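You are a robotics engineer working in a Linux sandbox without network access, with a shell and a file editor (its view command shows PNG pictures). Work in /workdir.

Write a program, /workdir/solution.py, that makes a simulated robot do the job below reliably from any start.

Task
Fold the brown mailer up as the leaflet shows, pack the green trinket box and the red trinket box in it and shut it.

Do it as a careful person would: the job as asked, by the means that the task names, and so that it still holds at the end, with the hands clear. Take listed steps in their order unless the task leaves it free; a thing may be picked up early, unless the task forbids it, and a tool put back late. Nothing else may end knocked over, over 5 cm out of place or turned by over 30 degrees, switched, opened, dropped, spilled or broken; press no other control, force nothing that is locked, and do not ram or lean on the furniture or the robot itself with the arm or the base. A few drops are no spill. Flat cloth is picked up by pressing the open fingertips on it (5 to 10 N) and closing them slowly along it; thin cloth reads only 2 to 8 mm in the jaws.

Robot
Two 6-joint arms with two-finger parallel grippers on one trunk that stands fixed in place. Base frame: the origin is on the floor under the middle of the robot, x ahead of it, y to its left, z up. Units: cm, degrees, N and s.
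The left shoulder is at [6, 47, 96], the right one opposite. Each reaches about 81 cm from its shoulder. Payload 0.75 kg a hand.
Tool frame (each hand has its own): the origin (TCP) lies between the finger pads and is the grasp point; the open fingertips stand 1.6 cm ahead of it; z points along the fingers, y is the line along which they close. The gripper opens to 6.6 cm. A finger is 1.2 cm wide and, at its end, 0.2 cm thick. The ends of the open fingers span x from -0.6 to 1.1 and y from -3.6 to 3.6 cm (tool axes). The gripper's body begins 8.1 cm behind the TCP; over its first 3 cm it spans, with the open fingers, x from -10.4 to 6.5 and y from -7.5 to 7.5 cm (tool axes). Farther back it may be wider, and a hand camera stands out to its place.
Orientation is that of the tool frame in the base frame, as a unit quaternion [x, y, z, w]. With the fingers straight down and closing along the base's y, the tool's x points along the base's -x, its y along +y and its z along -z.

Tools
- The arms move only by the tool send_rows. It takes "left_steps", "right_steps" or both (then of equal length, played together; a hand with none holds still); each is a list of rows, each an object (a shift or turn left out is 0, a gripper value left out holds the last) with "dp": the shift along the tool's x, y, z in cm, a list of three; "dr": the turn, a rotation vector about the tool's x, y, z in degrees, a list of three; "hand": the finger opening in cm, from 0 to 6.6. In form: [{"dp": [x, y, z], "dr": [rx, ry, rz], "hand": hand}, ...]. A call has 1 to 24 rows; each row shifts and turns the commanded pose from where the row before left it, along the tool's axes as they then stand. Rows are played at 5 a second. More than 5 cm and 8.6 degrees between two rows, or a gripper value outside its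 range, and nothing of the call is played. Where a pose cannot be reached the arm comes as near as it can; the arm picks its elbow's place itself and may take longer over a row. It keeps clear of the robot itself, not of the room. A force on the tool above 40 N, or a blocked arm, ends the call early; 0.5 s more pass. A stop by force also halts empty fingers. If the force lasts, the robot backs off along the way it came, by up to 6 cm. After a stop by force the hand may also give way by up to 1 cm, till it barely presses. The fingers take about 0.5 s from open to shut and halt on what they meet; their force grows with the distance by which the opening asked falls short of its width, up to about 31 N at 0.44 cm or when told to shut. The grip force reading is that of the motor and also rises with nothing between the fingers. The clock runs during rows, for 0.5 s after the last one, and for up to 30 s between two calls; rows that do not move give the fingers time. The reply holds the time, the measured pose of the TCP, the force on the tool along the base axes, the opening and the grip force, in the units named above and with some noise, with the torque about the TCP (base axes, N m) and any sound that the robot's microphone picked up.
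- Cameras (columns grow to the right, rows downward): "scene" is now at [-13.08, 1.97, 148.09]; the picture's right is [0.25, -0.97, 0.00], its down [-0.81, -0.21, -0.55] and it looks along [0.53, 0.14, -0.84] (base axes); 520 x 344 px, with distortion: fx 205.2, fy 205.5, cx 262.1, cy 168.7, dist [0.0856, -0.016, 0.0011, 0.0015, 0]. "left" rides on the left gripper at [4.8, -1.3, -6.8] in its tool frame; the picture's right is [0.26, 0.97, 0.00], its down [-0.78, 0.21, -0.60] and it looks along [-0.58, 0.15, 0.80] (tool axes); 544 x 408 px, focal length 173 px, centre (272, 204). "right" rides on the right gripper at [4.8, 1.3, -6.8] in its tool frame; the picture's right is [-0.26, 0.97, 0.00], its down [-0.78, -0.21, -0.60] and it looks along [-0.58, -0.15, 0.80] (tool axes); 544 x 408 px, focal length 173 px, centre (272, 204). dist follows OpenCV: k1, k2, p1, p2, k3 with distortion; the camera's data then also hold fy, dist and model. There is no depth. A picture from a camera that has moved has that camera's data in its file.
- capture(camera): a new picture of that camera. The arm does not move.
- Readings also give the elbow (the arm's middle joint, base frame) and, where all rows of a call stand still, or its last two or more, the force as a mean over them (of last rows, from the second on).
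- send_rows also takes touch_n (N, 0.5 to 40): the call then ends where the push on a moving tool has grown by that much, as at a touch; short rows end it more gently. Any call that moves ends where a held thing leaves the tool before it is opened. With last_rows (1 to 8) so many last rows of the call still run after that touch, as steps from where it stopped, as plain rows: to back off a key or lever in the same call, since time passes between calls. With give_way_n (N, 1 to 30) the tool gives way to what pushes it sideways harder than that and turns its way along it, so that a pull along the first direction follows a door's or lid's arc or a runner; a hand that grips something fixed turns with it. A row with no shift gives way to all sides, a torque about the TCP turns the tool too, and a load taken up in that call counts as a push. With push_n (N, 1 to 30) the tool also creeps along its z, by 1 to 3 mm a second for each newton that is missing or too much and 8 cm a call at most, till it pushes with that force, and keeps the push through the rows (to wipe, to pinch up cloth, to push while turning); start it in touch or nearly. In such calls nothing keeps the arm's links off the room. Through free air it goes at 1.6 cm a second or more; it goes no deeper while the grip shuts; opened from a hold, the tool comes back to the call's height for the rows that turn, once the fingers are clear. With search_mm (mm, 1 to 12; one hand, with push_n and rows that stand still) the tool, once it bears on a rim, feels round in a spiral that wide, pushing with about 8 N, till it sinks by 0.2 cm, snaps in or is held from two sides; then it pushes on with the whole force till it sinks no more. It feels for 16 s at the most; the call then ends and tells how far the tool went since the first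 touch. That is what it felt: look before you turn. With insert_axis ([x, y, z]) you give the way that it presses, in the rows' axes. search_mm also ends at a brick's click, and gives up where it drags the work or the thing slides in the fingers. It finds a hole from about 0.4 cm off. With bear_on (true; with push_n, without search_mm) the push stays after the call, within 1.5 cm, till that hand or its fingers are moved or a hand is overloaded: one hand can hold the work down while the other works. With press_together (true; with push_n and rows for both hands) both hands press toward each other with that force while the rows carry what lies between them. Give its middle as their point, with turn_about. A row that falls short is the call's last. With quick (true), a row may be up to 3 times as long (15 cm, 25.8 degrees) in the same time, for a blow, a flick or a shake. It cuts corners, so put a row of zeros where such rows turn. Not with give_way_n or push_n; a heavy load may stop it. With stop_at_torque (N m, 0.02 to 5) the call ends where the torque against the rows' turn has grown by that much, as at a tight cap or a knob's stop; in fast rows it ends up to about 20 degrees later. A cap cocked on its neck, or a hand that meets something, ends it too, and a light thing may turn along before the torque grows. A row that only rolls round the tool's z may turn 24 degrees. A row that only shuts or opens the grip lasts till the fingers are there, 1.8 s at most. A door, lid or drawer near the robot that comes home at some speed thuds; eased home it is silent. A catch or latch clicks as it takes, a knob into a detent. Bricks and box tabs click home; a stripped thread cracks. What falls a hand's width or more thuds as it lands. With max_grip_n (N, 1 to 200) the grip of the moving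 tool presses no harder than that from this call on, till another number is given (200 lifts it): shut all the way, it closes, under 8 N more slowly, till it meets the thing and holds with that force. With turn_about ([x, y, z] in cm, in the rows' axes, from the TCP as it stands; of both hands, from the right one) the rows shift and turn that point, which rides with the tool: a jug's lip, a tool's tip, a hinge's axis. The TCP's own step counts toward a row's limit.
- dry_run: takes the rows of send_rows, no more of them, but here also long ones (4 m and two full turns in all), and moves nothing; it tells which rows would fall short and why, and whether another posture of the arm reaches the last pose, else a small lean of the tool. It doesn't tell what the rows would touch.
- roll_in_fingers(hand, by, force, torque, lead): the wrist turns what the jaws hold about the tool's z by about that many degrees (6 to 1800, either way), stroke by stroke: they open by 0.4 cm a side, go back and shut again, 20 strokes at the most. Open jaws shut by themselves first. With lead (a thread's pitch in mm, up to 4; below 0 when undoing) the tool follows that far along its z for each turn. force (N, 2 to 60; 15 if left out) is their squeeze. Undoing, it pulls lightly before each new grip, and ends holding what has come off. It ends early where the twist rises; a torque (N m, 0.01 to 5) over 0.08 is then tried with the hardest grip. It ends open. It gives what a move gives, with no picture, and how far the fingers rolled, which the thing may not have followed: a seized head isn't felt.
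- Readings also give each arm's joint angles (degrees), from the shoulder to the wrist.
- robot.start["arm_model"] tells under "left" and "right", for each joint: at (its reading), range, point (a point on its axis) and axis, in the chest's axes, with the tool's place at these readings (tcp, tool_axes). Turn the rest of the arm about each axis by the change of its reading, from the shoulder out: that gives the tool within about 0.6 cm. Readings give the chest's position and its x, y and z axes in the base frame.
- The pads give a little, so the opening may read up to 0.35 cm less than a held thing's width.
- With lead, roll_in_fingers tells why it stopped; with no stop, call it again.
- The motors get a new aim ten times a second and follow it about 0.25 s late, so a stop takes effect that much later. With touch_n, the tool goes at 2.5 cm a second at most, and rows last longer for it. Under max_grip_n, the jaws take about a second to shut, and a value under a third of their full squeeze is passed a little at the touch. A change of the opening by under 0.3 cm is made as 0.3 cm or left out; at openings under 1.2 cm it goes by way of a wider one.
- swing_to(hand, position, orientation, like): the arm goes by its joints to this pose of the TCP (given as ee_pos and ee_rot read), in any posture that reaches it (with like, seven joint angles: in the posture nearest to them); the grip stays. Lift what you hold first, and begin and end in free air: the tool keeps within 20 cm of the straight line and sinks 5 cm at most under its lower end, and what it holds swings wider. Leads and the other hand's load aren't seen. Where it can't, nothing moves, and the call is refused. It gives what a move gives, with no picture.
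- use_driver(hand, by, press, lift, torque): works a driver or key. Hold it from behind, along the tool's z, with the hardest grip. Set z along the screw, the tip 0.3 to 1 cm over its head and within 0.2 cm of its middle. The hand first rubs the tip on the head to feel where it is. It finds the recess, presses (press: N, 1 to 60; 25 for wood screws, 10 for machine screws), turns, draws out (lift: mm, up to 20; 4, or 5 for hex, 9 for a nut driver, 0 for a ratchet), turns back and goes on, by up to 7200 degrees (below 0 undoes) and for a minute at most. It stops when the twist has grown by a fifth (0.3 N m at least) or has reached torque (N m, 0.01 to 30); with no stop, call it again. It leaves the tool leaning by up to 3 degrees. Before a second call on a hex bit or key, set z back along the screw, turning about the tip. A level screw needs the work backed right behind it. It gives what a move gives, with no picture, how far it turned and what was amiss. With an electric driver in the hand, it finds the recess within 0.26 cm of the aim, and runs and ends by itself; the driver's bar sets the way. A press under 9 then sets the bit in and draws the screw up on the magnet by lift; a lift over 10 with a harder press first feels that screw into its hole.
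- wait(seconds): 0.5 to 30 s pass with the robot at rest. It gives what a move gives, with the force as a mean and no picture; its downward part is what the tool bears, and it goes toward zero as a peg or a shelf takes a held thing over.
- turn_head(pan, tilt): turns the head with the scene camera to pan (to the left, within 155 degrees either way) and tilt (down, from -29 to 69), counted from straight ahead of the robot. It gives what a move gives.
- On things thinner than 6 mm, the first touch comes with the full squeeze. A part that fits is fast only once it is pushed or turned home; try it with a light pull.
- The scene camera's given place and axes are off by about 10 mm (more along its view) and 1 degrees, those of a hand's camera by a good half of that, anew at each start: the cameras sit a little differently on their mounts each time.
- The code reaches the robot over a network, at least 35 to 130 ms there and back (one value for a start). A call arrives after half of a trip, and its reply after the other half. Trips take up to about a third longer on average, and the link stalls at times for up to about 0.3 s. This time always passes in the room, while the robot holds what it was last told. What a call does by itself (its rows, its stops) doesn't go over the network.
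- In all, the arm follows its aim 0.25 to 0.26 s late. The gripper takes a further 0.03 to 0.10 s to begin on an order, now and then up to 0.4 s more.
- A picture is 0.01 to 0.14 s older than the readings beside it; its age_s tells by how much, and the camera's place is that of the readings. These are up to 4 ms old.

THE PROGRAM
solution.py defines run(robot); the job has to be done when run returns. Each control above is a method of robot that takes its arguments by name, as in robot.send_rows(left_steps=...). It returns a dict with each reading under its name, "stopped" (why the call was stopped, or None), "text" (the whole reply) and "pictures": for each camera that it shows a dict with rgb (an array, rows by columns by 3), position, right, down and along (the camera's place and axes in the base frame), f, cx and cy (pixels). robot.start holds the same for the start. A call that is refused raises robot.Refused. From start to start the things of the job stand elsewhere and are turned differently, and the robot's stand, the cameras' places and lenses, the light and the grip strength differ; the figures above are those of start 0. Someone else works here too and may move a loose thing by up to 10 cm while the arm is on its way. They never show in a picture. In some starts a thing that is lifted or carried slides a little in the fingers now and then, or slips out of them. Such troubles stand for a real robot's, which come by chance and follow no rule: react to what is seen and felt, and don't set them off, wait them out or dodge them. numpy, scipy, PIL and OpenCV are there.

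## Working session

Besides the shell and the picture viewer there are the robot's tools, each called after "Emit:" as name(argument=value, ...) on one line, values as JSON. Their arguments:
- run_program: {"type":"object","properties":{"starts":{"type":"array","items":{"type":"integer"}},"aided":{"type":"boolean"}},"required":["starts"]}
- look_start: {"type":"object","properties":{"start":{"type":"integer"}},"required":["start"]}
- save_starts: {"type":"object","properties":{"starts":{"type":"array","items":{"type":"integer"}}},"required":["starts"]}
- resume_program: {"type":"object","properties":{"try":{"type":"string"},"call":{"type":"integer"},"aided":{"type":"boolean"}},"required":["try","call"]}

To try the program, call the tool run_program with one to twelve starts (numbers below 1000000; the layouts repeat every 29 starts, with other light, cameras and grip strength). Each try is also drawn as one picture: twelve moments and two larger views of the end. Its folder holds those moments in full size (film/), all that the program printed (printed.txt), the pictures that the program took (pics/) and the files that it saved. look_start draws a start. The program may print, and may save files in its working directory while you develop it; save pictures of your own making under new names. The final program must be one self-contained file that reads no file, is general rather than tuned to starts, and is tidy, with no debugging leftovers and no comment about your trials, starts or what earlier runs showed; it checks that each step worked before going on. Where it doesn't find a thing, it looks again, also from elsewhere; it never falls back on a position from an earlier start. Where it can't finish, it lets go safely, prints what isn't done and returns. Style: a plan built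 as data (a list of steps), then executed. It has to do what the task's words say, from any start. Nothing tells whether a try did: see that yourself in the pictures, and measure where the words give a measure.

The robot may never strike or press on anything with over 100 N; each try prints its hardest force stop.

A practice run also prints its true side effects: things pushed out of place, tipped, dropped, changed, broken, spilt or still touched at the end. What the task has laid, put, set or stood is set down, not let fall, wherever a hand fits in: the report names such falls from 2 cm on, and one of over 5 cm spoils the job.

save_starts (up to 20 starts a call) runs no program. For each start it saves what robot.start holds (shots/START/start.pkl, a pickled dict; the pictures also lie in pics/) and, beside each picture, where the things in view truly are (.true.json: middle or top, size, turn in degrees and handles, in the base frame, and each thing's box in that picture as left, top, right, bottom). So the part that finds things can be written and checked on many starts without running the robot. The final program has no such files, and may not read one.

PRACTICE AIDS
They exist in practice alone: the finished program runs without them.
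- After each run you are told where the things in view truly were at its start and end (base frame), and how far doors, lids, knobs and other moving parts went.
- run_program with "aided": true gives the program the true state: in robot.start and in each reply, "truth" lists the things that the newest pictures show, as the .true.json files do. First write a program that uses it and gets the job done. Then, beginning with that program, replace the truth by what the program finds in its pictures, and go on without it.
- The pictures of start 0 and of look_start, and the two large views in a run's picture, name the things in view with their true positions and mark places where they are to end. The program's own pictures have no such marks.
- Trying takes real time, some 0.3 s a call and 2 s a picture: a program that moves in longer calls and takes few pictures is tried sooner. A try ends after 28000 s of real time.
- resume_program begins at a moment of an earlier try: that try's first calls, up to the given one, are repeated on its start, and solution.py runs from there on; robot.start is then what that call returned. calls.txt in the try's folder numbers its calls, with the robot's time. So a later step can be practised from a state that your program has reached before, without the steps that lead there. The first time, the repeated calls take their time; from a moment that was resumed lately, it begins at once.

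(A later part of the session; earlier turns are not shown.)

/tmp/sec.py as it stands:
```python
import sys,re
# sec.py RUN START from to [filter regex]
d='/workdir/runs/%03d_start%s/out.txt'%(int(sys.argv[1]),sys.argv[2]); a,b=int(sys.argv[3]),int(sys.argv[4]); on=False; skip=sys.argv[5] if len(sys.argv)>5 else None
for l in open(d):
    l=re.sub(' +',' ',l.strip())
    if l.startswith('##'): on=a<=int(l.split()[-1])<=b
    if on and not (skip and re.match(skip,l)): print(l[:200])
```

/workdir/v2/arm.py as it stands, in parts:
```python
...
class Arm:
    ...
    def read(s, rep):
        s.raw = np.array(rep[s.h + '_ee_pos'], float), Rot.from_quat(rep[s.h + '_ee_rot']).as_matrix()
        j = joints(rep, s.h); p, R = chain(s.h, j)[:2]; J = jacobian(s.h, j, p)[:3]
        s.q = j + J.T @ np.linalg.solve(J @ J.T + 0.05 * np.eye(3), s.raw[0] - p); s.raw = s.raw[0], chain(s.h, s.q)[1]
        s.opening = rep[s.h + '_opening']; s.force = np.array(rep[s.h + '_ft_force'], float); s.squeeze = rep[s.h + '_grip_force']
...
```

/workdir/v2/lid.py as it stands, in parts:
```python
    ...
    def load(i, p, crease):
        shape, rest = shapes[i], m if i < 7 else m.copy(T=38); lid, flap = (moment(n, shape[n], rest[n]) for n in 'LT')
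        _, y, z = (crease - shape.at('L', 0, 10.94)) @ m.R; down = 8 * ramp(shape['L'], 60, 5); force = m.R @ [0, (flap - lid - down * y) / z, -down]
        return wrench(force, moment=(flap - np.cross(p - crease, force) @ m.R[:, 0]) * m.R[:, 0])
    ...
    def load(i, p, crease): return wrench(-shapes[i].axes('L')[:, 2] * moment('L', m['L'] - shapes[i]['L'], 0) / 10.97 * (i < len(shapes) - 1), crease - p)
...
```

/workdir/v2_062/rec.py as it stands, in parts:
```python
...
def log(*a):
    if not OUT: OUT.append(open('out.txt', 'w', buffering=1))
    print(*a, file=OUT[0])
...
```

```bash
cd /workdir; cat s2.sh; ./s2.sh 064 2>/dev/null | cut -c1-700; sed -n '/## put the board back/,$p' runs/064_start39/out.txt | cut -c1-200 | head -50
```

```text
#!/bin/bash
# terse summary: steps (count) and troubles
for d in /workdir/runs/$1*; do echo "--- $(basename $d)"; python3 - $d <<'PY'
import sys,re
out=[];last=None
for l in open(sys.argv[1]+'/out.txt'):
    l=re.sub(' +',' ',l.strip())
    if l.startswith('##'):
        a=l.split(); key=''.join(x[0] for x in a[1:-1] if x not in('the','a'))[:5]
        out.append('%s@%s'%(a[1]+'-'+key[1:],a[-1]) if key!=last else '+'+a[-1]); last=key
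    elif re.match('TROUBLE|NOROOM|GIVE|MOVED|HELD|\w*Error',l): out.append('{%s}'%l.replace('TROUBLE ','').replace('there is ','')[:48])
    elif l.startswith('END'): out.append(l)
    elif l.startswith('place') and not out[-1].endswith('P'): out[-1]+='P'
    elif 'WRONG' in l: out.append('<%s>'%l.split('fit')[1].replace('WRONG','').strip()[:60])
print(' '.join(out))
PY
done
--- 064_start30
draw-ba@57 lift-fwot@77P +107P +131 +164 raise-fw@202 lift-beah@245 crease-te@281 raise-bw@315 fold-rbei@361P +378 fold-rfei@414 fold-lfei@459 lift-rsfo@500 raise-row@537 roll-riwo@571 press-rwh@627 lift-lsfo@645 +682 raise-low@712 roll-liwo@745 press-lwh@788 pack-ftb@804 pack-stb@841 fold-llw@876 fold-rlw@917 fold-tf@960 tuck-li@987 put-bb@1028 END calls 1048 real 1708 s cpu 209 s
--- 064_start33
draw-ba@56 lift-fwot@77P +101 raise-fw@138 lift-beah@183 crease-te@214 raise-bw@247 +291 fold-rbei@327P +345 fold-rfei@378 fold-lfei@419 lift-rsfo@458 raise-row@491 <-0.2 0.2 0.0 [134, 209, 139] lfe-13 ri+4> fold-lfei@523 <0.2 -0.4 -0.7 [133, 34, 98] lfe-13 lbe+3 ri+4> roll-riwo@558 press-rwh@624 fold-lbei@637 lift-lsfo@673P +697 raise-low@729 roll-liwo@765 press-lwh@817 pack-ftb@831 pack-stb@863 fold-llw@899 fold-rlw@938 fold-tf@983 tuck-li@1014 {test} open-la@1050 tuck-li@1084 put-bb@1120 END calls 1142 real 1838 s cpu 252 s
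--- 064_start34
draw-ba@55 lift-fwot@75P +104P +128 +168 raise-fw@207 lift-beah@253 crease-te@287 raise-bw@321 fold-rbei@366P +387 fold-rfei@423 fold-lfei@466 lift-rsfo@507 raise-row@545 <0.0 -0.1 0.4 [207, 253, 157] lfe-19 rt-4> fold-lfei@582 <0.2 -0.3 -0.8 [190, 32, 134] lfe-19 rt-3> roll-riwo@623 press-rwh@681 lift-lsfo@697 raise-low@737 roll-liwo@773 press-lwh@822 pack-ftb@835 pack-stb@865 fold-llw@901 fold-rlw@944 fold-tf@984 tuck-li@1014 put-bb@1056 END calls 1079 real 1684 s cpu 217 s
--- 064_start36
draw-ba@53 +75 lift-fwot@93P +117 raise-fw@150 lift-beah@196 crease-te@225 raise-bw@259 fold-rbei@300P +318 fold-rfei@354 fold-lfei@396 lift-rsfo@439 raise-row@474 <0.0 0.1 -0.2 [192, 225, 176] lfe-14 rfe-3> fold-lfei@508 <0.2 -0.4 1.1 [172, 29, 166] lfe-14 rfe-5> roll-riwo@551 press-rwh@610 lift-lsfo@626 raise-low@662 roll-liwo@695 press-lwh@748 pack-ftb@762 {the green trinket box has moved} +778 {the green trinket box has moved} +793 pack-stb@827 fold-llw@861 fold-rlw@901 fold-tf@943 tuck-li@970 <0.0 -0.1 0.2 [118, 139, 167] T-15 ri+4> <0.0 -0.3 -0.6 [97, 123, 145] T-19 ri+4> put-bb@1022 END calls 1042 real 1829 s cpu 225 s
--- 064_start38
draw-ba@54 lift-fwot@74P +103 +138 raise-fw@172 lift-beah@215 crease-te@247 raise-bw@287 fold-rbei@324P +345 fold-rfei@380 fold-lfei@425 lift-rsfo@465 raise-row@500 <-0.2 0.0 0.1 [149, 225, 177] F+4 lfe-17 ri+4> fold-lfei@531 <0.3 -0.1 0.1 [131, 23, 177] lfe-16 ri+3> roll-riwo@571 press-rwh@626 lift-lsfo@642 raise-low@681 roll-liwo@711 press-lwh@756 pack-ftb@771 pack-stb@805 fold-llw@840 fold-rlw@882 fold-tf@920 tuck-li@948 put-bb@991 END calls 1014 real 1629 s cpu 214 s
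--- 064_start39
draw-ba@54 lift-fwot@75P +105 +146 raise-fw@185 lift-beah@232 crease-te@262 raise-bw@302 fold-rbei@343P +363 fold-rfei@398 fold-lfei@438 lift-rsfo@479 raise-row@516 <0.0 0.1 0.1 [175, 244, 175] lfe-24 ro-3> fold-lfei@554 <0.0 -0.1 -0.1 [150, 23, 185] lfe-25 rfe-4> roll-riwo@593 press-rwh@650 lift-lsfo@667 raise-low@702 roll-liwo@740 press-lwh@784 pack-ftb@799 pack-stb@833 {stopped in row 4 (right hand): the held thing le} +857 fold-llw@893 fold-rlw@934 fold-tf@976 tuck-li@1007 <-0.1 -0.2 0.2 [104, 102, 175] T-12 rt-3 ri+4> put-bb@1051 {stopped in row 6 (right hand): the force on the } +1071 {GIVE UP the mailer does not look as it should} END calls 1103 real 1770 s cpu 225 s
--- 064_start42
draw-ba@54 lift-fwot@75P +101 raise-fw@142 lift-beah@184 crease-te@216 raise-bw@252 fold-rbei@294P +314 fold-rfei@348 fold-lfei@395 lift-rsfo@440 raise-row@477 <-0.1 0.2 0.6 [190, 260, 205] lfe-13 rt+11 ri-7> fold-lfei@522 <0.2 -0.2 0.2 [133, 18, 227] lfe-13 rfe-4 rt+10 ri-7> roll-riwo@556 press-rwh@610 lift-lsfo@628 raise-low@662 roll-liwo@698 press-lwh@741 pack-ftb@756 pack-stb@793 fold-llw@828 fold-rlw@867 fold-tf@907 tuck-li@934 {test} open-la@967 tuck-li@1001 put-bb@1038 END calls 1060 real 1567 s cpu 203 s
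--- 064_start44
draw-ba@55 lift-fwot@78P +110 raise-fw@145 lift-beah@186 crease-te@218 raise-bw@253 fold-rbei@294P +314 fold-rfei@349 fold-lfei@391 lift-rsfo@433 raise-row@466 roll-riwo@507 press-rwh@564 lift-lsfo@580 raise-low@616 roll-liwo@653 press-lwh@698 pack-ftb@713 pack-stb@747 +766 fold-llw@800 fold-rlw@840 fold-tf@883 tuck-li@912 put-bb@955 END calls 973 real 1632 s cpu 213 s
--- 064_start48
draw-ba@55 lift-fwot@78P +112 +147 raise-fw@181 lift-beah@222 crease-te@253 raise-bw@287 fold-rbei@328P +348 fold-rfei@386 fold-lfei@428 lift-rsfo@466 raise-row@505 roll-riwo@540 press-rwh@600 lift-lsfo@615 raise-low@649 roll-liwo@680 press-lwh@725 pack-ftb@739 pack-stb@773 {stopped in row 6 (right hand): the held thing le} +796 fold-llw@831 fold-rlw@873 fold-tf@918 tuck-li@949 put-bb@997 END calls 1020 real 1697 s cpu 200 s
--- 064_start50
draw-ba@52 lift-fwot@75 raise-fw@113 lift-beah@160 crease-te@196 raise-bw@241 fold-rbei@282P +306 fold-rfei@340 fold-lfei@383 lift-rsfo@424 raise-row@459 roll-riwo@492 press-rwh@549 lift-lsfo@565 +598 raise-low@640 roll-liwo@674 press-lwh@727 pack-ftb@740 pack-stb@774 fold-llw@810 fold-rlw@845 fold-tf@886 tuck-li@916 {test} +950 put-bb@988 END calls 1009 real 1646 s cpu 218 s
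--- 064_start53
draw-ba@56 lift-fwot@77P +100 {stopped in row 4 (left hand): the force on the t} +142 +181 raise-fw@217 lift-beah@262 crease-te@293 raise-bw@328 fold-rbei@370 fold-rfei@406 fold-lfei@452 lift-rsfo@494 raise-row@531 roll-riwo@563 press-rwh@618 lift-lsfo@634P +654 raise-low@684 roll-liwo@724 press-lwh@773 pack-ftb@788 pack-stb@824 fold-llw@864 fold-rlw@901 fold-tf@940 tuck-li@966 put-bb@1011 END calls 1030 real 1664 s cpu 214 s
--- 064_start56
draw-ba@53 lift-fwot@76P +105 raise-fw@141 lift-beah@185 crease-te@218 raise-bw@254 fold-rbei@294P +314 fold-rfei@348 fold-lfei@391 lift-rsfo@430 raise-row@467 roll-riwo@498 press-rwh@556 lift-lsfo@574 raise-low@607 roll-liwo@639 press-lwh@692 pack-ftb@706 pack-stb@741 fold-llw@776 fold-rlw@816 fold-tf@852 tuck-li@879 {test} open-la@910 tuck-li@945 put-bb@987 END calls 1008 real 1676 s cpu 201 s
## put the board back 1051
    board 1.35 55.9 -16.7 74.6 57
    astray 5.0 20.8 0.0 -6.0
  plan right cost 5.0 gap 0.40 z[-0.5 0.5 -0.7] x[0.3 -0.6 -0.7] 
    on r1060 [22.7 13.3 1.0] e[0 0 0] F[0 -4 7] o0.0 g22 
STOP stopped in row 6 (right hand): the force on the tool passed its limit at 40 N (t []
  TROUBLE stopped in row 6 (right hand): the force on the tool passed its limit at 40 N (the readings are from after the stop); the commanded pose is now the measured one
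  => B=91 F=89 lbe=90 lfe=90 li=89 lw=90 lo=90 lt=90 L=91 rbe=90 rfe=90 ri=86 rw=90 ro=90 rt=93 T=88 |36.3 1.4 -79 | fit 0.0 0.0 -0.1 [289, 183, 162] L-7 T+4 rt-3 ri+4 
## put the board back 1071
    board 1.36 56.1 -16.4 74.6 57
    astray 4.8 20.5 0.0 -6.0
  plan right cost 5.0 gap 0.40 z[-0.5 0.5 -0.7] x[-0.3 -0.9 -0.4] 
    on r1080 [22.4 13.6 0.9] e[0 0 -1] F[0 -3 5] o0.0 g20 
    drawn r1082 [4.0 22.1 0.2] e[11 1 -7] F[10 -10 11] o0.0 g20 
    board 0.02 59.6 -2.9 74.6 132
    astray [0. 0. 0.] 0.0
    mis [20, 66, 28] 3
  => B=91 F=89 lbe=90 lfe=90 li=89 lw=90 lo=90 lt=90 L=91 rbe=90 rfe=90 ri=86 rw=90 ro=90 rt=93 T=88 |36.3 1.4 -79 | fit 0.0 0.0 0.0 [279, 195, 170] L-7 T+4 rt-3 ri+4 
    mis [17, 106, 19] 3
  => B=91 F=89 lbe=90 lfe=90 li=89 lw=90 lo=90 lt=90 L=91 rbe=90 rfe=90 ri=86 rw=90 ro=90 rt=93 T=88 |36.3 1.4 -79 | fit 0.1 0.0 0.1 [266, 236, 138] L-7 T+4 rt-3 ri+4 
    mis [22, 97, 13] 3
  => B=91 F=89 lbe=90 lfe=90 li=89 lw=90 lo=90 lt=90 L=91 rbe=90 rfe=90 ri=86 rw=90 ro=90 rt=93 T=88 |36.3 1.4 -79 | fit -0.1 0.0 -0.2 [217, 173, 204] L-7 T+4 rt-3 ri+4 
GIVE UP the mailer does not look as it should
END calls 1103 real 1770 s cpu 225 s
```

```bash
cd /workdir; for s in 30 33 34 36 38 39 42 44 48 50 53 56; do echo -n "$s: "; sed -n '/## tuck the lid in/,/## put the board/p' runs/064_start$s/out.txt | grep -o '## [a-z]*\|seen L [0-9]* T [0-9]*\|SABOTAGE .\|TROUBLE .\{20\}\|STOP\|=>.* L=[0-9-]*\|glance.*WRONG' | sed 's/=>.* L=/=>L/' | tr '\n' ';'; echo; done
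```

```text
30: ## tuck;seen L 14 T 121;seen L 41 T 124;SABOTAGE 2;=>L91;## put;
33: ## tuck;seen L 15 T 117;seen L 38 T 119;SABOTAGE 1;=>L16;## open;## tuck;seen L 17 T 116;seen L 41 T 120;=>L91;## put;
34: ## tuck;seen L 18 T 115;seen L 45 T 116;SABOTAGE 0;=>L91;## put;
36: ## tuck;glance  | fit 0.0 -0.1 0.2 [118, 139, 167] T-15 ri+4 WRONG;seen L 12 T 113;STOP;glance  | fit 0.0 -0.3 -0.6 [97, 123, 145] T-19 ri+4 WRONG;seen L 36 T 115;SABOTAGE 2;STOP;=>L91;## put;
38: ## tuck;seen L 15 T 120;seen L 41 T 123;SABOTAGE 2;=>L91;## put;
39: ## tuck;glance  | fit -0.1 -0.2 0.2 [104, 102, 175] T-12 rt-3 ri+4 WRONG;seen L 14 T 114;seen L 39 T 119;SABOTAGE 0;=>L91;## put;
42: ## tuck;seen L 17 T 108;seen L 45 T 117;SABOTAGE 1;=>L20;## open;## tuck;seen L 15 T 120;seen L 43 T 117;=>L91;## put;
44: ## tuck;seen L 15 T 120;seen L 41 T 121;SABOTAGE 2;=>L91;## put;
48: ## tuck;seen L 13 T 121;STOP;seen L 41 T 125;SABOTAGE 2;=>L91;## put;
50: ## tuck;seen L 18 T 114;seen L 41 T 125;SABOTAGE 1;=>L13;## tuck;seen L 29 T 111;seen L 46 T 119;=>L91;## put;
53: ## tuck;seen L 15 T 113;seen L 41 T 117;SABOTAGE 0;=>L91;## put;
56: ## tuck;seen L 17 T 117;seen L 45 T 117;SABOTAGE 1;=>L21;## open;=>L3;## tuck;STOP;seen L 18 T 119;seen L 45 T 115;=>L91;## put;
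```

```bash
cd /workdir; cat v2/pack.py; for a in "36 762 826" "39 833 892" "44 747 799" "48 773 830"; do echo "=== $a"; python3 /tmp/sec.py 064 $a | cut -c1-220 | grep -v '^=>'; done
```

```text
COLOURS = 'green', 'red'
def yaw_of(axes): return math.degrees(math.atan2(axes[1, 0], axes[0, 0]))
def in_mailer(w, p): return bool((abs((p - w.m.pos) @ w.m.R)[:2] < [6.5, 4.5]).all())
def ground_under(w, p):
    """The height of what a trinket box at p stands on."""
    centre, axes, half = w.things['board']
    return TABLE_Z + (THICK if in_mailer(w, p) else 2 * half[2] * (abs((p - centre) @ axes) < half)[:2].all())
def spot_trinket(w, name, v, near, reach, **options):
    """How well a view shows a trinket box near a place, and that box."""
    for reach in (reach, 1.5): score, near, yaw = find_trinket(v, name, np.r_[near[:2], ground_under(w, near) + 2 * TRINKET[2]], reach, **options)
    log('    trinket', name, '%.2f' % score, against_truth(w, name, near - TRINKET[2] * UP, yaw))
    return score, (near - TRINKET[2] * UP, Rz(yaw), TRINKET)
def spot_board(w, v, near, reach):
    score, top, yaw = find_board(v, w.m, near, reach); log('    board %.2f' % score, fmt(top), yaw)
    if score > 0.68 or 'board' not in w.things: w.things['board'] = top - BOARD[2] * UP, Rz(yaw), BOARD
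def look_down_on(rig, w, centre):
    a = rig.right; toward = SH[a.h] - centre; azimuth = math.degrees(math.atan2(toward[1], toward[0]))
    views = [((turn / 40) ** 2 + ((elevation - 68) / 20) ** 2 + ((distance - 20) / 8) ** 2, azimuth + turn, elevation, distance)
             for turn, elevation, distance in itertools.product((0, -25, -50), (45, 52, 60, 68, 76), (20, 25, 30))]
    go_and_see(rig, w, a, centre, views, 2.0); v = hand_view(rig, a); keep_view(w, v)
    return v
def see_trinket(rig, w, name):
    """Find a trinket box from close by. If it isn't there, look in the mailer and, with the head's camera, all round."""
    near = w.things[name][0]
    for turn in range(5):
        v = look_down_on(rig, w, near)
        if not in_mailer(w, near): spot_board(w, v, w.things['board'][0], 6)
        score, box = spot_trinket(w, name, v, near, 14)
        if score > SURE or (score > 0.85 and in_mailer(w, near) and np.linalg.norm(box[0] - near) < 2):
            w.things[name] = box; near, last = box[0], near
            if np.linalg.norm((near - last)[:2]) < 6: break
        elif turn == 1 and w.m['F'] > 80: near = w.m.pos
        else:
            stand_by(rig, w, rig.right); near = spot_trinket(w, name, head_view(rig), near, 15 + 5 * turn)[1][0]
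    else: raise Trouble('the %s trinket box is nowhere to be seen' % name)
    if in_mailer(w, near): w.packed.add(name)

SURE, GRASP_DEPTH = 1.3, 1.25
def grasp_axes(yaw, side, forward, flip): return Rz(yaw) @ rot([0, side, 0]) @ rot([forward, 0, 0]) @ frame(-UP, y=[flip, 0, 0])
def free_slot(w):
    """Where along the mailer's floor the next trinket box is to stand."""
    if not w.packed: return 2.8
    centre, axes, half = w.things[min(w.packed)]; x = (centre - w.m.pos) @ w.m.R[:, 0]
    return -np.sign(x) * np.clip(abs(w.m.R[:, 0] @ axes) @ half + 3.3 - abs(x), 1.5, 3.8)
def pack_options(rig, w, name):
    """Take a trinket box across its short side and stand it on the mailer's floor. Jaws that come askew straighten it about half."""
    m, slot = w.m, free_slot(w); centre, axes, half = w.things[name]; walls = ('li', 'ri', 'lt', 'rt')
    def make(heading, skew, side, forward, flip):
        R, S = grasp_axes(heading + skew, side, forward, flip), grasp_axes(m.yaw + skew / 2, side / 2, forward, flip); ahead = 0.025 * forward
        p = centre + Rz(heading)[:, 1] * ahead + (half[2] - GRASP_DEPTH) * UP; to = m.at('floor', slot, 0.3 + ahead, THICK / 2 + 2 * half[2] - GRASP_DEPTH)
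        return [Mark(p - R[:, 2] + 2.5 * UP, R, 6.6, m), Mark(p, R, 6.6, m, (name, 'board', 'table')), Mark(p + 4 * UP, R, 4.4, m, (name,)),
                Mark(to + 7.2 * UP - 1.5 * m.R[:, 1], S, 4.4, m), Mark(to + 4 * UP - 0.4 * m.R[:, 1], S, 4.4, m, walls), Mark(to, S, 5.1, m, ('floor', *walls, *w.packed))]
    for a, skew, side, forward, turn, flip in itertools.product(rig.arms, (0, 12, -12, 22, -22), (0, 7, -7, 13, -13), (0, 10, 20, 28, 35), (0, 180), (1, -1)):
        heading = yaw_of(axes) + turn; effort = reach_cost(a, centre, grasp_axes(heading + skew, side, forward, flip))
        if effort < 3: yield option((skew / 20) ** 2 + (side / 11) ** 2 + (forward / 35) ** 2, a, make, heading, skew, side, forward, flip, counted=effort)
def check_trinket(rig, w, a, name):
    """See with the hand's camera that a trinket box stands where it was last seen."""
    centre, axes, _ = w.things[name]; v = hand_view(rig, a); keep_view(w, v); score, box = spot_trinket(w, name, v, centre, 1.5, yaws=yaw_of(axes) + np.array([-6, 0, 6]))
    if score < 0.95 or np.linalg.norm(box[0] - centre) > 0.7 or abs(box[1][:, 0] @ axes[:, 1]) > sind(9): raise Moved('the %s trinket box has moved' % name)
    return box[0] - centre
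def set_down(rig, a, p, R):
    """Lower what the jaws hold till it stands, and open them a little."""
    rig.move(a, [(p + 0.7 * UP, R)], speed=1.0); rig.settle(a); rig.move(a, [(p, R, None, -3 * UP)], speed=0.3); trace(rig, a, 'down', True)
    a.goal, a.gripping, wider = a.q.copy(), False, min(6.6, a.opening + 0.8); rig.move(a, [(*a.pose(), wider)]); rig.grip(a, wider, max_grip_n=200)
def fetch(rig, w, stroke, name):
    a, marks = stroke.arm, stroke.marks; begin(rig, w, stroke); shift = check_trinket(rig, w, a, name); centre, axes, half = w.things.pop(name); S = marks[-1].R
    slot = w.m.at('floor', free_slot(w), 0.3, THICK / 2 + half[2])
    try:
        rig.move(a, [(marks[1].p + shift, marks[1].R)], speed=1.0); rig.settle(a, 0.2, 2); rig.grip(a, 0, max_grip_n=20); rig.grip(a, 0); trace(rig, a, 'grip', True)
        if not 3.7 < a.opening < 5.6: raise Trouble('the jaws missed the %s trinket box' % name)
        a.gripping = True; rig.move(a, [(marks[2].p, marks[2].R)], speed=1.2); a.held = S.T @ (slot - marks[-1].p), S.T @ w.m.R, half
        travel(rig, w, a, stroke.postures[3].q); rig.settle(a); trace(rig, a, 'over', True)
        if a.opening < 3.5: raise Slipped('the %s trinket box has slipped out' % name)
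        rig.move(a, [(marks[4].p, S)], speed=1.0); set_down(rig, a, marks[5].p, S); rig.move(a, [(k.p, S) for k in marks[4:2:-1]], speed=1.5)
    except Trouble:
        p, R = a.pose()
        if a.gripping and a.opening > 3.5: set_down(rig, a, np.r_[p[:2], ground_under(w, p) + 2 * half[2] - GRASP_DEPTH], R); withdraw(rig, a, 6 * UP)
        raise
    finally:
        p = a.pose()[0]; w.things[name] = (np.r_[p[:2], ground_under(w, p) + half[2]], w.m.R, half) if a.held else (centre, axes, half); a.held = None
def pack(rig, w, stroke):
    """Pack a trinket box that can be grasped, or else draw one nearer."""
    waiting = sorted(set(COLOURS) - w.packed, key=lambda name: np.linalg.norm(w.things[name][0] - SH['right']))
    for limit in (5.5, 9.0):
        for name in waiting:
            see_trinket(rig, w, name)
            if name in w.packed: return
            for stroke in strokes(w, pack_options(rig, w, name), limit=limit):
                describe(w, stroke); fetch(rig, w, stroke, name); see_trinket(rig, w, name); return
        for names in (riders(w, name) for name in waiting):
            shift = way_to_park(w, names); log('    nearer', names, fmt(shift))
            if np.linalg.norm(shift) > 1.5: return slide_things(rig, w, names, shift)
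    raise NoRoom('the trinket boxes are out of reach')
=== 36 762 826
## pack the first trinket box 762
board 0.93 51.8 -21.6 74.6 144
trinket green 1.78 err [-0.1 -0.1 0.0] -2 in mailer [23.3 10.2 1.6] 47 tilt 0
plan right cost 2.6 gap 0.68 z[0.0 0.4 -0.9] x[-0.4 0.8 0.3]
trinket green 0.94 err [-0.2 -0.2 0.0] 0 in mailer [23.3 10.2 1.6] 47 tilt 0
TROUBLE the green trinket box has moved
## pack the first trinket box 778
board 0.90 51.5 -21.4 74.6 147
trinket green 1.77 err [-0.1 -0.1 0.0] -2 in mailer [23.3 10.2 1.6] 47 tilt 0
plan right cost 2.9 gap 0.69 z[0.0 0.4 -0.9] x[-0.4 0.8 0.3]
trinket green 0.94 err [-0.1 -0.3 0.0] 0 in mailer [23.3 10.2 1.6] 47 tilt 0
TROUBLE the green trinket box has moved
## pack the first trinket box 793
board 0.91 51.5 -21.4 74.6 147
trinket green 1.77 err [-0.1 -0.1 0.0] -2 in mailer [23.3 10.2 1.6] 47 tilt 0
plan right cost 3.2 gap 0.55 z[0.0 0.4 -0.9] x[-0.6 0.7 0.3]
trinket green 1.75 err [0.0 0.0 0.0] -2 in mailer [23.3 10.2 1.6] 47 tilt 0
grip r806 [23.0 10.6 1.7] e[0 1 0] F[0 1 -1] o4.5 g17
over r812 [2.8 -0.7 8.5] e[0 0 0] F[1 -1 0] o4.5 g16
down r816 [2.8 0.8 1.4] e[0 0 1] F[4 -4 6] o4.5 g17 |34.4 1.9 -81
trinket green 1.78 err [0.1 0.1 0.0] 0 in mailer [2.5 -0.3 1.3] -7 tilt 0
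=== 39 833 892
## pack the second trinket box 833
board 0.90 56.1 -16.4 74.6 57
trinket green 1.72 err [-0.1 -0.2 0.0] -0 in mailer [19.4 17.6 1.6] -44 tilt 0
plan right cost 2.3 gap 0.63 z[0.0 0.4 -0.9] x[0.4 0.9 0.3]
trinket green 1.69 err [-0.2 -0.4 0.0] 2 in mailer [19.4 17.6 1.6] -44 tilt 0
grip r847 [20.1 17.7 1.8] e[0 1 1] F[1 0 2] o4.5 g17
STOP stopped in row 4 (right hand): the held thing left the tool; the commanded pose []
TROUBLE stopped in row 4 (right hand): the held thing left the tool; the commanded pose is now the measured one
## pack the second trinket box 857
board 0.96 56.1 -16.4 74.6 57
trinket green 1.71 err [0.0 -0.2 0.0] -1 in mailer [19.3 18.1 1.6] -26 tilt 0
plan right cost 1.4 gap 0.63 z[0.0 0.4 -0.9] x[0.3 0.9 0.3]
trinket green 1.70 err [-0.1 -0.3 0.0] 1 in mailer [19.3 18.1 1.6] -26 tilt 0
grip r871 [19.9 18.6 1.7] e[1 2 1] F[-2 6 1] o4.5 g17
over r877 [-2.7 -0.8 8.5] e[0 -1 0] F[-4 1 -2] o4.5 g16
down r881 [-2.9 0.9 1.6] e[-2 1 3] F[4 -3 5] o4.5 g17
trinket green 1.82 err [0.0 0.0 0.0] 1 in mailer [-2.5 0.2 1.3] -1 tilt 0
=== 44 747 799
## pack the second trinket box 747
board 1.11 51.3 -21.3 74.6 120
trinket green 1.84 err [0.0 0.0 0.0] 1 in mailer [29.3 11.8 1.6] 19 tilt 0
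nearer ['board', 'green'] -2.0 3.0 0.0
plan right cost 0.0 gap 1.00 z[0.0 0.0 -1.0] x[-0.2 -1.0 0.0]
on r759 [29.3 11.8 3.1] e[0 0 1] F[0 2 10] o0.0 g27
drawn r760 [25.7 10.4 3.1] e[-3 -1 1] F[0 5 3] o0.0 g26
## pack the second trinket box 766
board 1.20 49.3 -18.0 74.6 120
trinket green 1.82 err [0.1 0.0 0.0] -1 in mailer [25.7 10.4 1.6] 20 tilt 0
plan right cost 4.2 gap -0.14 z[0.0 0.2 -1.0] x[-0.1 1.0 0.2]
trinket green 1.72 err [0.0 0.0 0.0] -3 in mailer [25.7 10.4 1.6] 20 tilt 0
grip r777 [25.5 10.8 1.7] e[-1 2 0] F[-1 4 1] o4.6 g19
over r781 [-2.9 -1.0 8.5] e[1 0 0] F[6 -5 1] o4.2 g17
down r788 [-3.3 0.5 2.3] e[-3 0 10] F[0 -4 19] o4.2 g17 |36.7 2.0 -79
trinket green 1.48 err [0.2 -0.2 0.0] -2 in mailer [-2.4 0.6 1.3] -9 tilt 0
=== 48 773 830
## pack the second trinket box 773
board 0.56 53.4 -15.8 74.6 42
trinket green 1.68 err [0.3 0.2 0.0] 1 in mailer [24.4 10.8 1.6] -68 tilt 0
plan right cost 1.6 gap 0.53 z[0.2 0.3 -0.9] x[0.8 0.5 0.3]
trinket green 1.63 err [0.4 0.0 0.0] 1 in mailer [24.4 10.8 1.6] -68 tilt 0
grip r786 [25.0 11.4 1.7] e[0 1 0] F[-3 8 -1] o4.6 g18
STOP stopped in row 6 (right hand): the held thing left the tool; the commanded pose []
TROUBLE stopped in row 6 (right hand): the held thing left the tool; the commanded pose is now the measured one
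## pack the second trinket box 796
board 0.59 53.6 -15.8 74.6 45
trinket green 1.59 err [0.3 0.1 0.0] -2 in mailer [29.9 9.3 1.6] -49 tilt 0
plan right cost 1.9 gap 0.60 z[0.1 0.3 -0.9] x[0.6 0.7 0.3]
trinket green 1.54 err [0.3 0.1 0.0] 2 in mailer [29.9 9.3 1.6] -49 tilt 0
grip r807 [30.3 9.9 1.7] e[0 0 0] F[1 -5 2] o4.5 g18 heard: thud
over r812 [-2.8 -0.8 8.5] e[0 -1 0] F[-1 0 -2] o4.5 g18
down r819 [-2.8 0.8 1.5] e[-1 0 3] F[1 0 5] o4.5 g18
trinket green 1.77 err [0.0 0.0 0.0] 3 in mailer [-2.5 0.1 1.3] -1 tilt 0
```

```bash
cd /workdir; cat > /tmp/jump.py <<'E'
import pickle,glob,numpy as np,sys
for d in sorted(sum([glob.glob('/workdir/runs/%s_start*'%r) for r in sys.argv[1:]],[])):
    try: L=pickle.load(open(d+'/log.pkl','rb'))
    except Exception: continue
    last={}
    for i,(r,_) in enumerate(L):
        for t in r.get('truth',[]):
            n=t['name']
            if n not in ('brown mailer','green trinket box','red trinket box','goods board','mailer leaflet') or 'centre' not in t: continue
            c=np.array(t['centre'])
            if n in last and np.linalg.norm(c-last[n][1])>1.5:
                j,c0=last[n]; near=min(np.linalg.norm(np.array(L[k][0][h+'_ee_pos'])-x) for k in range(j,i+1) if 'left_ee_pos' in L[k][0] for h in('left','right') for x in (c,c0))
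                if near>(9 if 'trinket' in n else 14): print(d[14:],n,j,i,c0,c,'%.1f'%near)
            last[n]=i,c
E
python3 /tmp/jump.py 054 056 061 062 064 | head -30; python3 /tmp/sec.py 064 36 53 92 | cut -c1-200; python3 /tmp/sec.py 064 53 100 141 | cut -c1-200
```

```text
056_start1 brown mailer 93 94 [31.  19.1 74.2] [32.5 17.9 74.2] 15.8
056_start1 brown mailer 95 96 [33.7 17.1 74.2] [35.3 15.9 74.2] 16.7
056_start10 green trinket box 63 64 [63.5  7.5 75.7] [59.1 -9.2 75.7] 9.0
056_start19 green trinket box 1150 1177 [38.8  9.5 75.4] [40.8 10.5 75.4] 9.4
056_start19 green trinket box 1197 1226 [40.8 10.5 75.4] [42.6 10.8 75.4] 9.6
056_start21 red trinket box 928 929 [35.4 -2.  75.4] [33.1 -3.2 75.7] 9.3
056_start21 green trinket box 936 937 [32.3  3.1 75.4] [30.4  1.5 75.5] 9.0
056_start21 red trinket box 936 937 [33.1 -3.3 75.4] [30.8 -4.9 75.5] 9.2
056_start21 green trinket box 943 944 [29.4  1.5 75.5] [28.9  3.  75.4] 12.7
056_start21 red trinket box 943 944 [30.  -4.9 75.5] [28.6 -3.3 75.4] 11.3
056_start5 brown mailer 1030 1031 [36.9  1.2 74.1] [38.7 -0.7 74.1] 14.1
056_start7 green trinket box 1010 1011 [36.6 -0.9 75.4] [35.2 -1.9 75.4] 17.5
056_start7 red trinket box 1230 1255 [36.3  6.1 75.4] [38.   7.  75.4] 9.2
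056_start7 red trinket box 1272 1302 [38.1  7.  75.4] [40.6  7.3 75.4] 9.6
061_start1 brown mailer 86 87 [30.9 18.9 74.2] [32.4 17.9 74.2] 15.9
061_start1 brown mailer 87 88 [32.4 17.9 74.2] [33.7 17.  74.2] 16.6
061_start1 brown mailer 88 89 [33.7 17.  74.2] [35.  16.2 74.2] 17.0
061_start1 brown mailer 89 90 [35.  16.2 74.2] [36.6 15.1 74.2] 16.7
061_start1 brown mailer 91 92 [37.9 14.5 74.2] [39.4 13.2 74.2] 17.0
061_start1 brown mailer 951 952 [38.4  6.6 74.4] [37.6  8.6 74.1] 17.2
061_start1 green trinket box 951 952 [37.8  9.6 75.7] [37.2 11.6 75.4] 15.7
061_start1 red trinket box 951 952 [39.6  3.6 75.7] [38.5  5.4 75.4] 16.1
061_start1 green trinket box 1134 1135 [34.8 11.9 75.4] [36.1 12.7 75.4] 13.1
061_start1 red trinket box 1134 1135 [37.1  4.9 75.4] [38.5  5.6 75.4] 13.3
061_start1 green trinket box 1172 1173 [36.5 12.9 75.5] [34.9 12.7 75.4] 11.7
062_start2 brown mailer 983 984 [34.1  0.2 74.1] [32.4  2.1 74.1] 14.9
062_start2 green trinket box 983 984 [34.   3.3 75.4] [33.1  5.1 75.4] 13.8
062_start2 red trinket box 983 984 [35.1 -3.2 75.4] [32.4 -1.4 75.4] 13.9
062_start20 green trinket box 1159 1174 [45.3  8.  75.4] [47.9  8.9 75.4] 11.4
062_start20 red trinket box 1159 1175 [48.1  1.  75.4] [50.6  1.7 75.4] 11.8
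## draw the board aside 53
park -7.0 -7.0 0.0
plan right cost 0.6 gap 1.00 z[0.1 0.2 -1.0] x[-1.0 0.1 -0.1]
on r64 [27.7 4.8 3.0] e[1 0 -1] F[1 2 8] o0.0 g21
drawn r65 [27.1 -5.3 3.1] e[1 -2 0] F[1 6 -2] o0.0 g21
board 1.34 53.5 -19.4 74.6 144
trinket green 1.77 err [0.1 0.1 0.0] -1 in mailer [27.0 -4.9 1.6] 7 tilt 0
board 1.13 53.5 -19.4 74.6 144
trinket red 1.88 err [0.1 0.1 0.0] 1 in mailer [34.3 -3.8 1.6] 7 tilt 0
=> |32.6 3.6 -42 | fit 0.0 0.0 0.0 [223, 177, 37]
## draw the board aside 75
park -2.0 -2.0 0.0
plan right cost 0.4 gap 1.00 z[0.0 0.0 -1.0] x[-0.8 -0.7 0.0]
on r82 [27.0 -4.8 3.0] e[0 0 0] F[-1 -2 8] o0.0 g19
drawn r83 [26.9 -7.5 3.0] e[1 1 0] F[1 7 2] o0.0 g19
board 0.93 51.5 -21.6 74.6 147
trinket green 1.76 err [0.1 0.0 0.0] -1 in mailer [26.9 -7.7 1.6] 7 tilt 0
board 0.94 51.5 -21.4 74.6 147
trinket red 1.90 err [0.1 0.1 0.0] 1 in mailer [34.2 -6.4 1.6] 7 tilt 0
=> |32.6 3.6 -42 | fit -0.1 -0.1 0.0 [223, 178, 33]
## lift the front wall off the table 100
here 2.8
plan right cost 3.3 gap 0.45 z[0.0 0.2 -1.0] x[1.0 0.0 0.0] hold [0.0 2.5 0.5] z[0.2 -0.4 -0.9]
hold l110 [0.0 2.6 0.7] e[0 0 0] F[2 0 23] o0.0 g26
glance | fit 0.0 0.0 -0.1 [71, 210, 120]
plan right cost 2.3 gap 0.45 z[0.0 0.2 -1.0] x[1.0 0.0 0.0]
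land r123 [1.9 -8.4 0.6] e[-2 1 3] F[1 -2 4] o6.0 g0
close 0.04 3.5 r125 [2.2 -8.4 0.6] e[3 1 0] F[4 -3 1] o5.1 g1
close 0.03 3.7 r126 [2.1 -8.5 0.6] e[2 -1 0] F[-3 -2 6] o4.9 g1
close 0.03 3.7 r127 [2.1 -8.5 0.6] e[2 -1 1] F[-3 -2 4] o4.9 g2
close 0.04 3.7 r128 [2.1 -8.5 0.6] e[2 -1 1] F[2 -5 2] o4.9 g1
close 0.03 3.9 r129 [2.0 -8.6 0.5] e[1 -2 0] F[-1 -10 1] o4.5 g4
close 0.02 4.0 r130 [2.0 -8.6 0.5] e[1 -2 1] F[2 -16 1] o4.6 g7
STOP stopped in row 4 (left hand): the force on the tool passed its limit at 40 N (th []
TROUBLE stopped in row 4 (left hand): the force on the tool passed its limit at 40 N (the readings are from after the stop); the commanded pose is now the measured one
=> |39.2 8.1 -80 | fit 0.0 0.0 0.0 [209, 229, 98]
```

```bash
cd /workdir; cat v2/scene.py; cat v2/util.py | head -40
```

```text
def from_above(v, image, centre, yaw, half, cell=0.5, height=TABLE_Z):
    """The image laid out on a level plane, and the place of each of its cells."""
    u = np.arange(-half, half + 0.01, cell); X = np.r_[centre[:2], height] + np.dstack([*np.meshgrid(u, u), 0 * np.add.outer(u, u)]) @ Rz(yaw).T
    uv = v.project(X); seen = v.inside(uv, 0) & ((X - v.eye) @ v.axes[:, 2] > 1)
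    return sample(image.astype(np.float32), uv) * (seen[..., None] if image.ndim == 3 else seen), X
def draw(polygons, shape):
    mask = np.zeros(shape, np.uint8)
    for P in polygons: cv2.fillPoly(mask, [np.round(np.clip(P, -4000, 4000) * 8).astype(np.int32)], 1, shift=3)
    return mask
def corners(m):
    """The outline of each panel."""
    R, t = m.frames()[:2]; return [np.c_[PANELS[n][3], np.zeros(len(PANELS[n][3]))] @ R[k].T + t[k] for k, n in enumerate(NAMES)]
def search(views, centre, reach, size, cell, yaws, rate):
    """The place near centre, on its level, and the yaw at which a pattern fits best: (score, place, yaw). views: [(view, images)].

    rate(yaw, shadow, mean) gives a view's score at every place. shadow(polygons) is the mask that its camera casts from
    them on that level; mean(k, mask) is the mean of its image k under that."""
    n = round(size / cell); best = -np.inf, centre, 0
    maps = [[from_above(v, im, centre, 0, (round(reach / cell) + n) * cell, cell, centre[2]) for im in images] for v, images in views]
    def shadow(eye, polygons):
        return draw([(eye + (P - eye) * (centre[2] - eye[2]) / np.minimum(P[:, 2:] - eye[2], -1) - centre)[:, :2] / cell + n for P in polygons], (2 * n + 1,) * 2)
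    def mean(own, k, mask): return cv2.matchTemplate(own[k][0], (mask / max(mask.sum(), 1)).astype(np.float32), cv2.TM_CCORR)
    for yaw in yaws:
        score = sum(rate(yaw, functools.partial(shadow, v.eye), functools.partial(mean, own)) for (v, _), own in zip(views, maps)) / len(views)
        i, j = np.unravel_index(score.argmax(), score.shape)
        if score[i, j] > best[0]: best = float(score[i, j]), maps[0][0][1][i + n, j + n], yaw
    return best
def around(mask, cells): return cv2.dilate(mask, cv2.getStructuringElement(cv2.MORPH_ELLIPSE, (2 * cells + 1,) * 2)) - mask
def rectangle(centre, yaw, x, y, y0=0.0, z=0.0): return centre + np.array([[-x, y0 - y, z], [x, y0 - y, z], [x, y0 + y, z], [-x, y0 + y, z]]) @ Rz(yaw).T
def find_mailer(views, m, reach, turns):
    """The mailer, slid and turned so that it covers the card in the pictures, and how well it does."""
    def rate(turn, shadow, mean):
        inside = shadow(corners(Mailer(m.pos, Rz(turn) @ m.R, m.ang))); return mean(0, inside) - mean(0, around(inside, 3))
    score, pos, turn = search([(v, [v.kind[..., 0] - v.kind[..., 1]]) for v in views], m.pos, reach, 36, 0.5, turns, rate)
    return score, Mailer(pos, Rz(turn) @ m.R, m.ang)
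def find_trinket(v, colour, near, reach, yaws=range(0, 180, 9)):
    """A trinket box by its coloured lid with the white ribbon: (score, middle of its top, yaw)."""
    red, yellow, least = v.hue[..., 0], v.hue[..., 1], v.img.min(-1)
    lid = ramp(red, 0.38, 0.56) * ramp(yellow, 0.42, 0.3) if colour == 'red' else ramp(red, -0.12, -0.25) * (0.4 + 0.6 * ramp(yellow, 0.09, 0.15))
    images = [lid * ramp(v.lum, 8, 14) * (1 - v.hidden), 0.5 * np.log(least + 8) + 0.7 * np.log((least + 4) / (v.img.max(-1) + 4)), v.kind[..., 0]]; found = 0, near, 0; x, y = TRINKET[:2]
    for cell, reach, turns in ((0.3, reach, yaws), (0.1, 1.0, range(-8, 9, 2))):
        _, centre, first = found
        def rate(yaw, shadow, mean):
            top, low = rectangle(centre, yaw, x, y), rectangle(centre, yaw, x, y, z=-1.1); stripe = lambda y0, width: shadow([rectangle(centre, yaw, x - 0.3, width, y0)])
            inside = shadow([top] + [np.array([top[k - 1], top[k], low[k], low[k - 1]]) for k in range(4)]); ribbon = stripe(0, 0.15)
            ridge = mean(1, ribbon) - np.maximum(mean(1, stripe(1.1, 0.2)), mean(1, stripe(-1.1, 0.2)))
            return mean(0, inside * (1 - stripe(0, 0.6))) - 0.8 * mean(0, around(inside, round(0.6 / cell))) + np.tanh(ridge / 0.4) * (1 - mean(2, ribbon) * (colour != 'red'))
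        found = search([(v, images)], centre, reach, 7, cell, [first + t for t in turns], rate)
    return found
def find_board(v, m, near, reach):
    """The pale board that the trinket boxes stand on: (score, middle of its top, yaw)."""
    mailer = draw([v.project(P) for P in corners(m)], v.lum.shape); evidence = (v.kind[..., 0] - v.kind[..., 2]) * (1 - mailer - around(mailer, 2)); centre = np.r_[near[:2], TABLE_Z + 0.6]
    def rate(yaw, shadow, mean):
        inside = shadow([rectangle(centre, yaw, *BOARD[:2])]); return mean(0, around(1 - inside, 3)) - mean(0, around(inside, 3))
    return search([(v, [evidence])], centre, reach, 12, 0.4 if reach > 8 else 0.25, range(0, 180, 4 if reach > 8 else 3), rate)
def find_table_edge(v, near):
    """The table's edge on the robot's side: a point on it and the level normal that leads onto the table."""
    green, X = from_above(v, v.kind[..., 2] * ramp(v.lum, 20, 30), near, 0, 62); solid = cv2.morphologyEx((green > 0.5).astype(np.uint8), cv2.MORPH_OPEN, np.ones((3, 3), np.uint8))
    _, part, stats, _ = cv2.connectedComponentsWithStats(solid); top = X[(stats[part, cv2.CC_STAT_AREA] > 40) & (solid > 0)]
    def side(azimuth):
        normal = Rz(azimuth)[:, 0]; depth = top @ normal; return (depth < depth.min() + 1).sum(), top[depth.argmin()], normal
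    return max(map(side, range(15, 80)), key=lambda s: s[0])[1:]
def find_leaflet(v, near):
    """The leaflet's slanting board as a box, from where its white foot meets the green table."""
    white = ramp(v.lum / v.bright, 0.85, 1.1) * ramp(v.hue[..., 0], -0.2, -0.1) * ramp(v.hue[..., 1], 0.2, 0.12); best = (0, None, None)
    for yaw in range(-85, -5, 2):
        (G, X), (W, _) = (from_above(v, im, near, yaw, 62) for im in (v.kind[..., 2], white))
        edge = np.roll(np.maximum(G, np.roll(G, 2, 0)), 1, 0) * np.roll(W, -1, 0)
        score = cv2.blur(edge, (84, 1)); d = X - np.r_[near[:2], TABLE_Z]; score *= (np.linalg.norm(d, axis=2) < 48) & (d @ Rz(yaw)[:, 1] > 5)
        k = np.unravel_index(score.argmax(), score.shape)
        if score[k] > best[0]: best = score[k], X[k], yaw
    if best[0] < 0.25: return None
    x, back, _ = Rz(best[2]).T; up = back * sind(30) + UP * cosd(30); n = np.cross(x, up)
    return best[1] + up * 16 - n * 8, np.column_stack([x, up, n]), np.array([23.0, 16, 8])
import pickle,json,numpy as np,cv2
from PIL import Image
def load(s): return pickle.load(open(f'/workdir/shots/{s}/start.pkl','rb'))
def truth(s):
    T={}
    for c in ['scene','left','right']:
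        for t in json.load(open(f'/workdir/shots/{s}/pics/000_{c}.true.json'))['things']: T[t['name']]=t
    return T
def proj(p,X):
    X=np.asarray(X,float)-p['position']; x=X@p['right'];y=X@p['down'];z=X@p['along']
    z=np.where(z>1e-3,z,1e-3);x=x/z;y=y/z
    if 'dist' in p:
        k1,k2,p1,p2,k3=p['dist']; r=x*x+y*y; f=1+k1*r+k2*r*r+k3*r**3
        f=np.where(r>4,100,f)
        x,y=x*f+2*p1*x*y+p2*(r+2*x*x),y*f+p1*(r+2*y*y)+2*p2*x*y
    return np.stack([p['cx']+p['f']*x,p['cy']+p.get('fy',p['f'])*y],-1)
def top(p,z,x0,x1,y0,y1,s):
    X,Y=np.meshgrid(np.arange(x1,x0,-1/s),np.arange(y1,y0,-1/s),indexing='ij')
    uv=proj(p,np.stack([X,Y,0*X+z],-1)).astype(np.float32)
    return cv2.remap(p['rgb'],uv[...,0],uv[...,1],cv2.INTER_LINEAR)
import glob
def rundir(n): return glob.glob(f'/workdir/runs/{n[0]:03d}_start{n[1]}' if isinstance(n,tuple) else f'/workdir/runs/{int(n):03d}_*')[0]
def tile(ims,cols,scale=1,out='/workdir/view/a.png'):
    h=max(i.shape[0] for i in ims); w=max(i.shape[1] for i in ims)
    rows=(len(ims)+cols-1)//cols; W=np.zeros((rows*h,cols*w,3),np.uint8)
    for k,i in enumerate(ims): W[k//cols*h:k//cols*h+i.shape[0],k%cols*w:k%cols*w+i.shape[1]]=i[...,:3]
    if scale!=1: W=cv2.resize(W,None,fx=scale,fy=scale,interpolation=cv2.INTER_CUBIC if scale>1 else cv2.INTER_AREA)
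    Image.fromarray(W).save(out)
def rpic(f):
    p={k:(np.array(v) if isinstance(v,list) else v) for k,v in json.load(open(f[:-4]+'.json')).items()}; p['rgb']=np.array(Image.open(f).convert('RGB')); p['name']=f.split('/')[-1][:-4]; return p
def pics(n): return [rpic(f) for f in sorted(glob.glob(rundir(n)+'/pics/*.png'))]
def gam(im,g=0.6): return (255*(im/255.)**g).astype(np.uint8)

def shots(n,tag=None):
    out=[];last=None
    for t,rep,cmd in pickle.load(open(rundir(n)+'/log.pkl','rb')):
        if 'left_ee_pos' in rep: last=rep
        for c,p in rep.get('pictures',{}).items():
            if tag is None or t==tag: out.append(dict(p,cam=c,rep=last,tag=t,truth=rep.get('truth')))
    return out
```

```bash
cd /workdir; python3 /tmp/jump.py 064 | head; cat > /tmp/pb.py <<'E'
import glob,re,pickle,numpy as np
from scipy.spatial.transform import Rotation as Rot
for d in sorted(glob.glob('/workdir/runs/06[24]_start*')):
    t=open(d+'/out.txt').read()
    if '## put the board back' not in t: continue
    L=pickle.load(open(d+'/log.pkl','rb')); t=t[t.index('## put the board back'):]
    for m in re.finditer(r'astray ([-\d.]+) ([-\d.]+) 0.0 ([-\d.]+)\n  plan (\w+) cost ([\d.]+).*\n    on .(\d+).*F\[(.*?)\].*\n(?:    drawn .(\d+).*e\[(.*?)\] F\[(.*?)\].*\n.*\n    astray \[(.*?)\] (.*))?',t):
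        s=np.array([float(m[1]),float(m[2]),0]); R=Rot.from_quat(L[int(m[6])][0][m[4]+'_ee_rot']).as_matrix(); z=R[:,2]
        print(d[14:],m[4][0],'cost',m[5],'shift %.0f turn %s'%(np.linalg.norm(s),m[3]),'lean %.0f fwd %.2f yz %.2f'%(np.degrees(np.arccos(-z[2])),z@s/np.linalg.norm(s),R[2,1]),'F0',m[7],'| e',m[9],'F',m[10],'left',m[11],m[12])
E
python3 /tmp/pb.py
```

```text
064_start30 brown mailer 93 94 [30.9 19.  74.2] [32.4 17.9 74.2] 16.0
064_start30 brown mailer 95 96 [33.6 17.3 74.2] [35.  16.4 74.2] 17.3
064_start30 brown mailer 96 97 [35.  16.4 74.2] [36.3 15.6 74.2] 17.9
064_start36 green trinket box 993 994 [34.4 -0.9 75.4] [33.  -1.6 75.4] 13.0
064_start39 green trinket box 62 63 [63.5  7.5 75.7] [59.8 -9.  75.7] 9.0
064_start42 brown mailer 92 93 [40.4 11.6 74.2] [41.4 10.2 74.2] 14.1
064_start50 green trinket box 943 944 [35.7  5.  75.5] [33.1  6.6 78. ] 9.6
064_start50 brown mailer 944 945 [34.   4.  76.7] [33.9  5.2 74.1] 15.3
064_start50 green trinket box 944 945 [33.1  6.6 78. ] [32.8  7.8 75.4] 14.2
064_start50 red trinket box 944 945 [35.2  0.8 77.9] [35.6  2.2 75.4] 14.5
062_start0 r cost 1.8 shift 13 turn 0.0 lean 27 fwd 0.43 yz -0.04 F0 1 -7 12 | e -1 2 4 F 2 -9 10 left -0.25 -0.25  0.   0.0
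062_start11 r cost 1.3 shift 9 turn 0.0 lean 16 fwd 0.15 yz -0.09 F0 2 -7 6 | e -2 -2 -1 F 5 -7 6 left 0.25 0.   0.   0.0
062_start12 r cost 1.1 shift 11 turn 0.0 lean 18 fwd 0.10 yz -0.29 F0 0 1 3 | e -2 -4 -2 F 5 -6 5 left 0. 0. 0. 0.0
062_start16 r cost 1.2 shift 16 turn 0.0 lean 17 fwd 0.17 yz -0.15 F0 1 -3 7 | e 4 3 0 F 5 -7 8 left -0.5  0.   0.  0.0
062_start18 r cost 1.7 shift 8 turn 0.0 lean 27 fwd 0.44 yz -0.05 F0 2 -6 9 | e -2 -1 -1 F 4 -9 8 left -0.25  0.    0.   0.0
062_start22 r cost 1.9 shift 11 turn 2.999999999999993 lean 16 fwd 0.28 yz 0.25 F0 1 -3 9 | e 1 -2 -1 F 2 -9 10 left 0.5  0.25 0.   2.999999999999993
062_start25 r cost 1.6 shift 17 turn -3.0 lean 28 fwd 0.45 yz 0.24 F0 1 -2 4 | e 3 0 -1 F 2 -3 6 left 0.  0.5 0.  -3.0
062_start26 r cost 1.9 shift 13 turn 6.0 lean 29 fwd 0.46 yz -0.45 F0 -1 -3 5 | e 0 0 -2 F 5 -8 6 left -0.25  0.    0.   3.000000000000007
062_start6 r cost 1.6 shift 8 turn -6.0 lean 30 fwd 0.47 yz 0.16 F0 3 -2 10 | e 2 -1 1 F 3 -9 9 left 0.25 0.5  0.   -3.0
064_start30 r cost 1.5 shift 16 turn -9.0 lean 28 fwd 0.37 yz 0.15 F0 2 -3 6 | e 1 -2 -2 F 6 -5 7 left -0.75 -0.    0.   -3.000000000000014
064_start33 r cost 1.5 shift 12 turn 0.0 lean 31 fwd 0.45 yz -0.22 F0 1 -1 5 | e -2 -3 -3 F 5 -6 7 left  0.25 -0.25  0.   0.0
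064_start34 r cost 1.6 shift 7 turn 0.0 lean 30 fwd 0.50 yz -0.00 F0 1 -2 10 | e -2 -2 2 F 1 -9 9 left  0.25 -0.25  0.   0.0
064_start36 r cost 1.2 shift 11 turn -14.999999999999986 lean 14 fwd 0.22 yz 0.08 F0 0 -1 9 | e 2 -2 0 F 4 -9 9 left 0.5  0.25 0.   -9.000000000000007
064_start38 r cost 2.0 shift 13 turn 3.000000000000007 lean 29 fwd 0.47 yz -0.08 F0 1 -3 6 | e -3 -1 -1 F 4 -7 7 left  0. -0.  0. 0.0
064_start39 r cost 5.0 shift 21 turn -6.0 lean 43 fwd 0.65 yz 0.14 F0 0 -4 7 | e None F None left None None
064_start39 r cost 5.0 shift 21 turn -6.0 lean 43 fwd 0.65 yz 0.57 F0 0 -3 5 | e 11 1 -7 F 10 -10 11 left 0. 0. 0. 0.0
064_start42 r cost 2.2 shift 14 turn 2.999999999999993 lean 28 fwd 0.35 yz -0.21 F0 0 -4 9 | e 4 -1 0 F 4 -9 11 left 0.25 0.75 0.   2.999999999999993
064_start44 r cost 1.1 shift 9 turn 0.0 lean 14 fwd 0.23 yz 0.04 F0 2 -5 9 | e 0 -1 1 F 5 -7 9 left 0. 0. 0. 0.0
064_start48 r cost 1.1 shift 12 turn -9.0 lean 17 fwd 0.13 yz 0.29 F0 0 1 2 | e 0 -3 -3 F 5 -6 8 left 0.   1.25 0.   -6.0
064_start50 r cost 1.6 shift 12 turn 0.0 lean 30 fwd 0.46 yz 0.44 F0 1 -3 8 | e 0 -3 0 F 1 -9 10 left 0.25 0.25 0.   0.0
064_start53 r cost 1.9 shift 15 turn 0.0 lean 27 fwd 0.45 yz 0.21 F0 2 -7 12 | e 0 1 2 F 5 -8 9 left 0. 0. 0. 0.0
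064_start56 r cost 1.6 shift 18 turn 0.0 lean 30 fwd 0.34 yz 0.11 F0 1 -6 11 | e 1 0 1 F 3 -7 10 left -2.25  1.    0.   0.0
```

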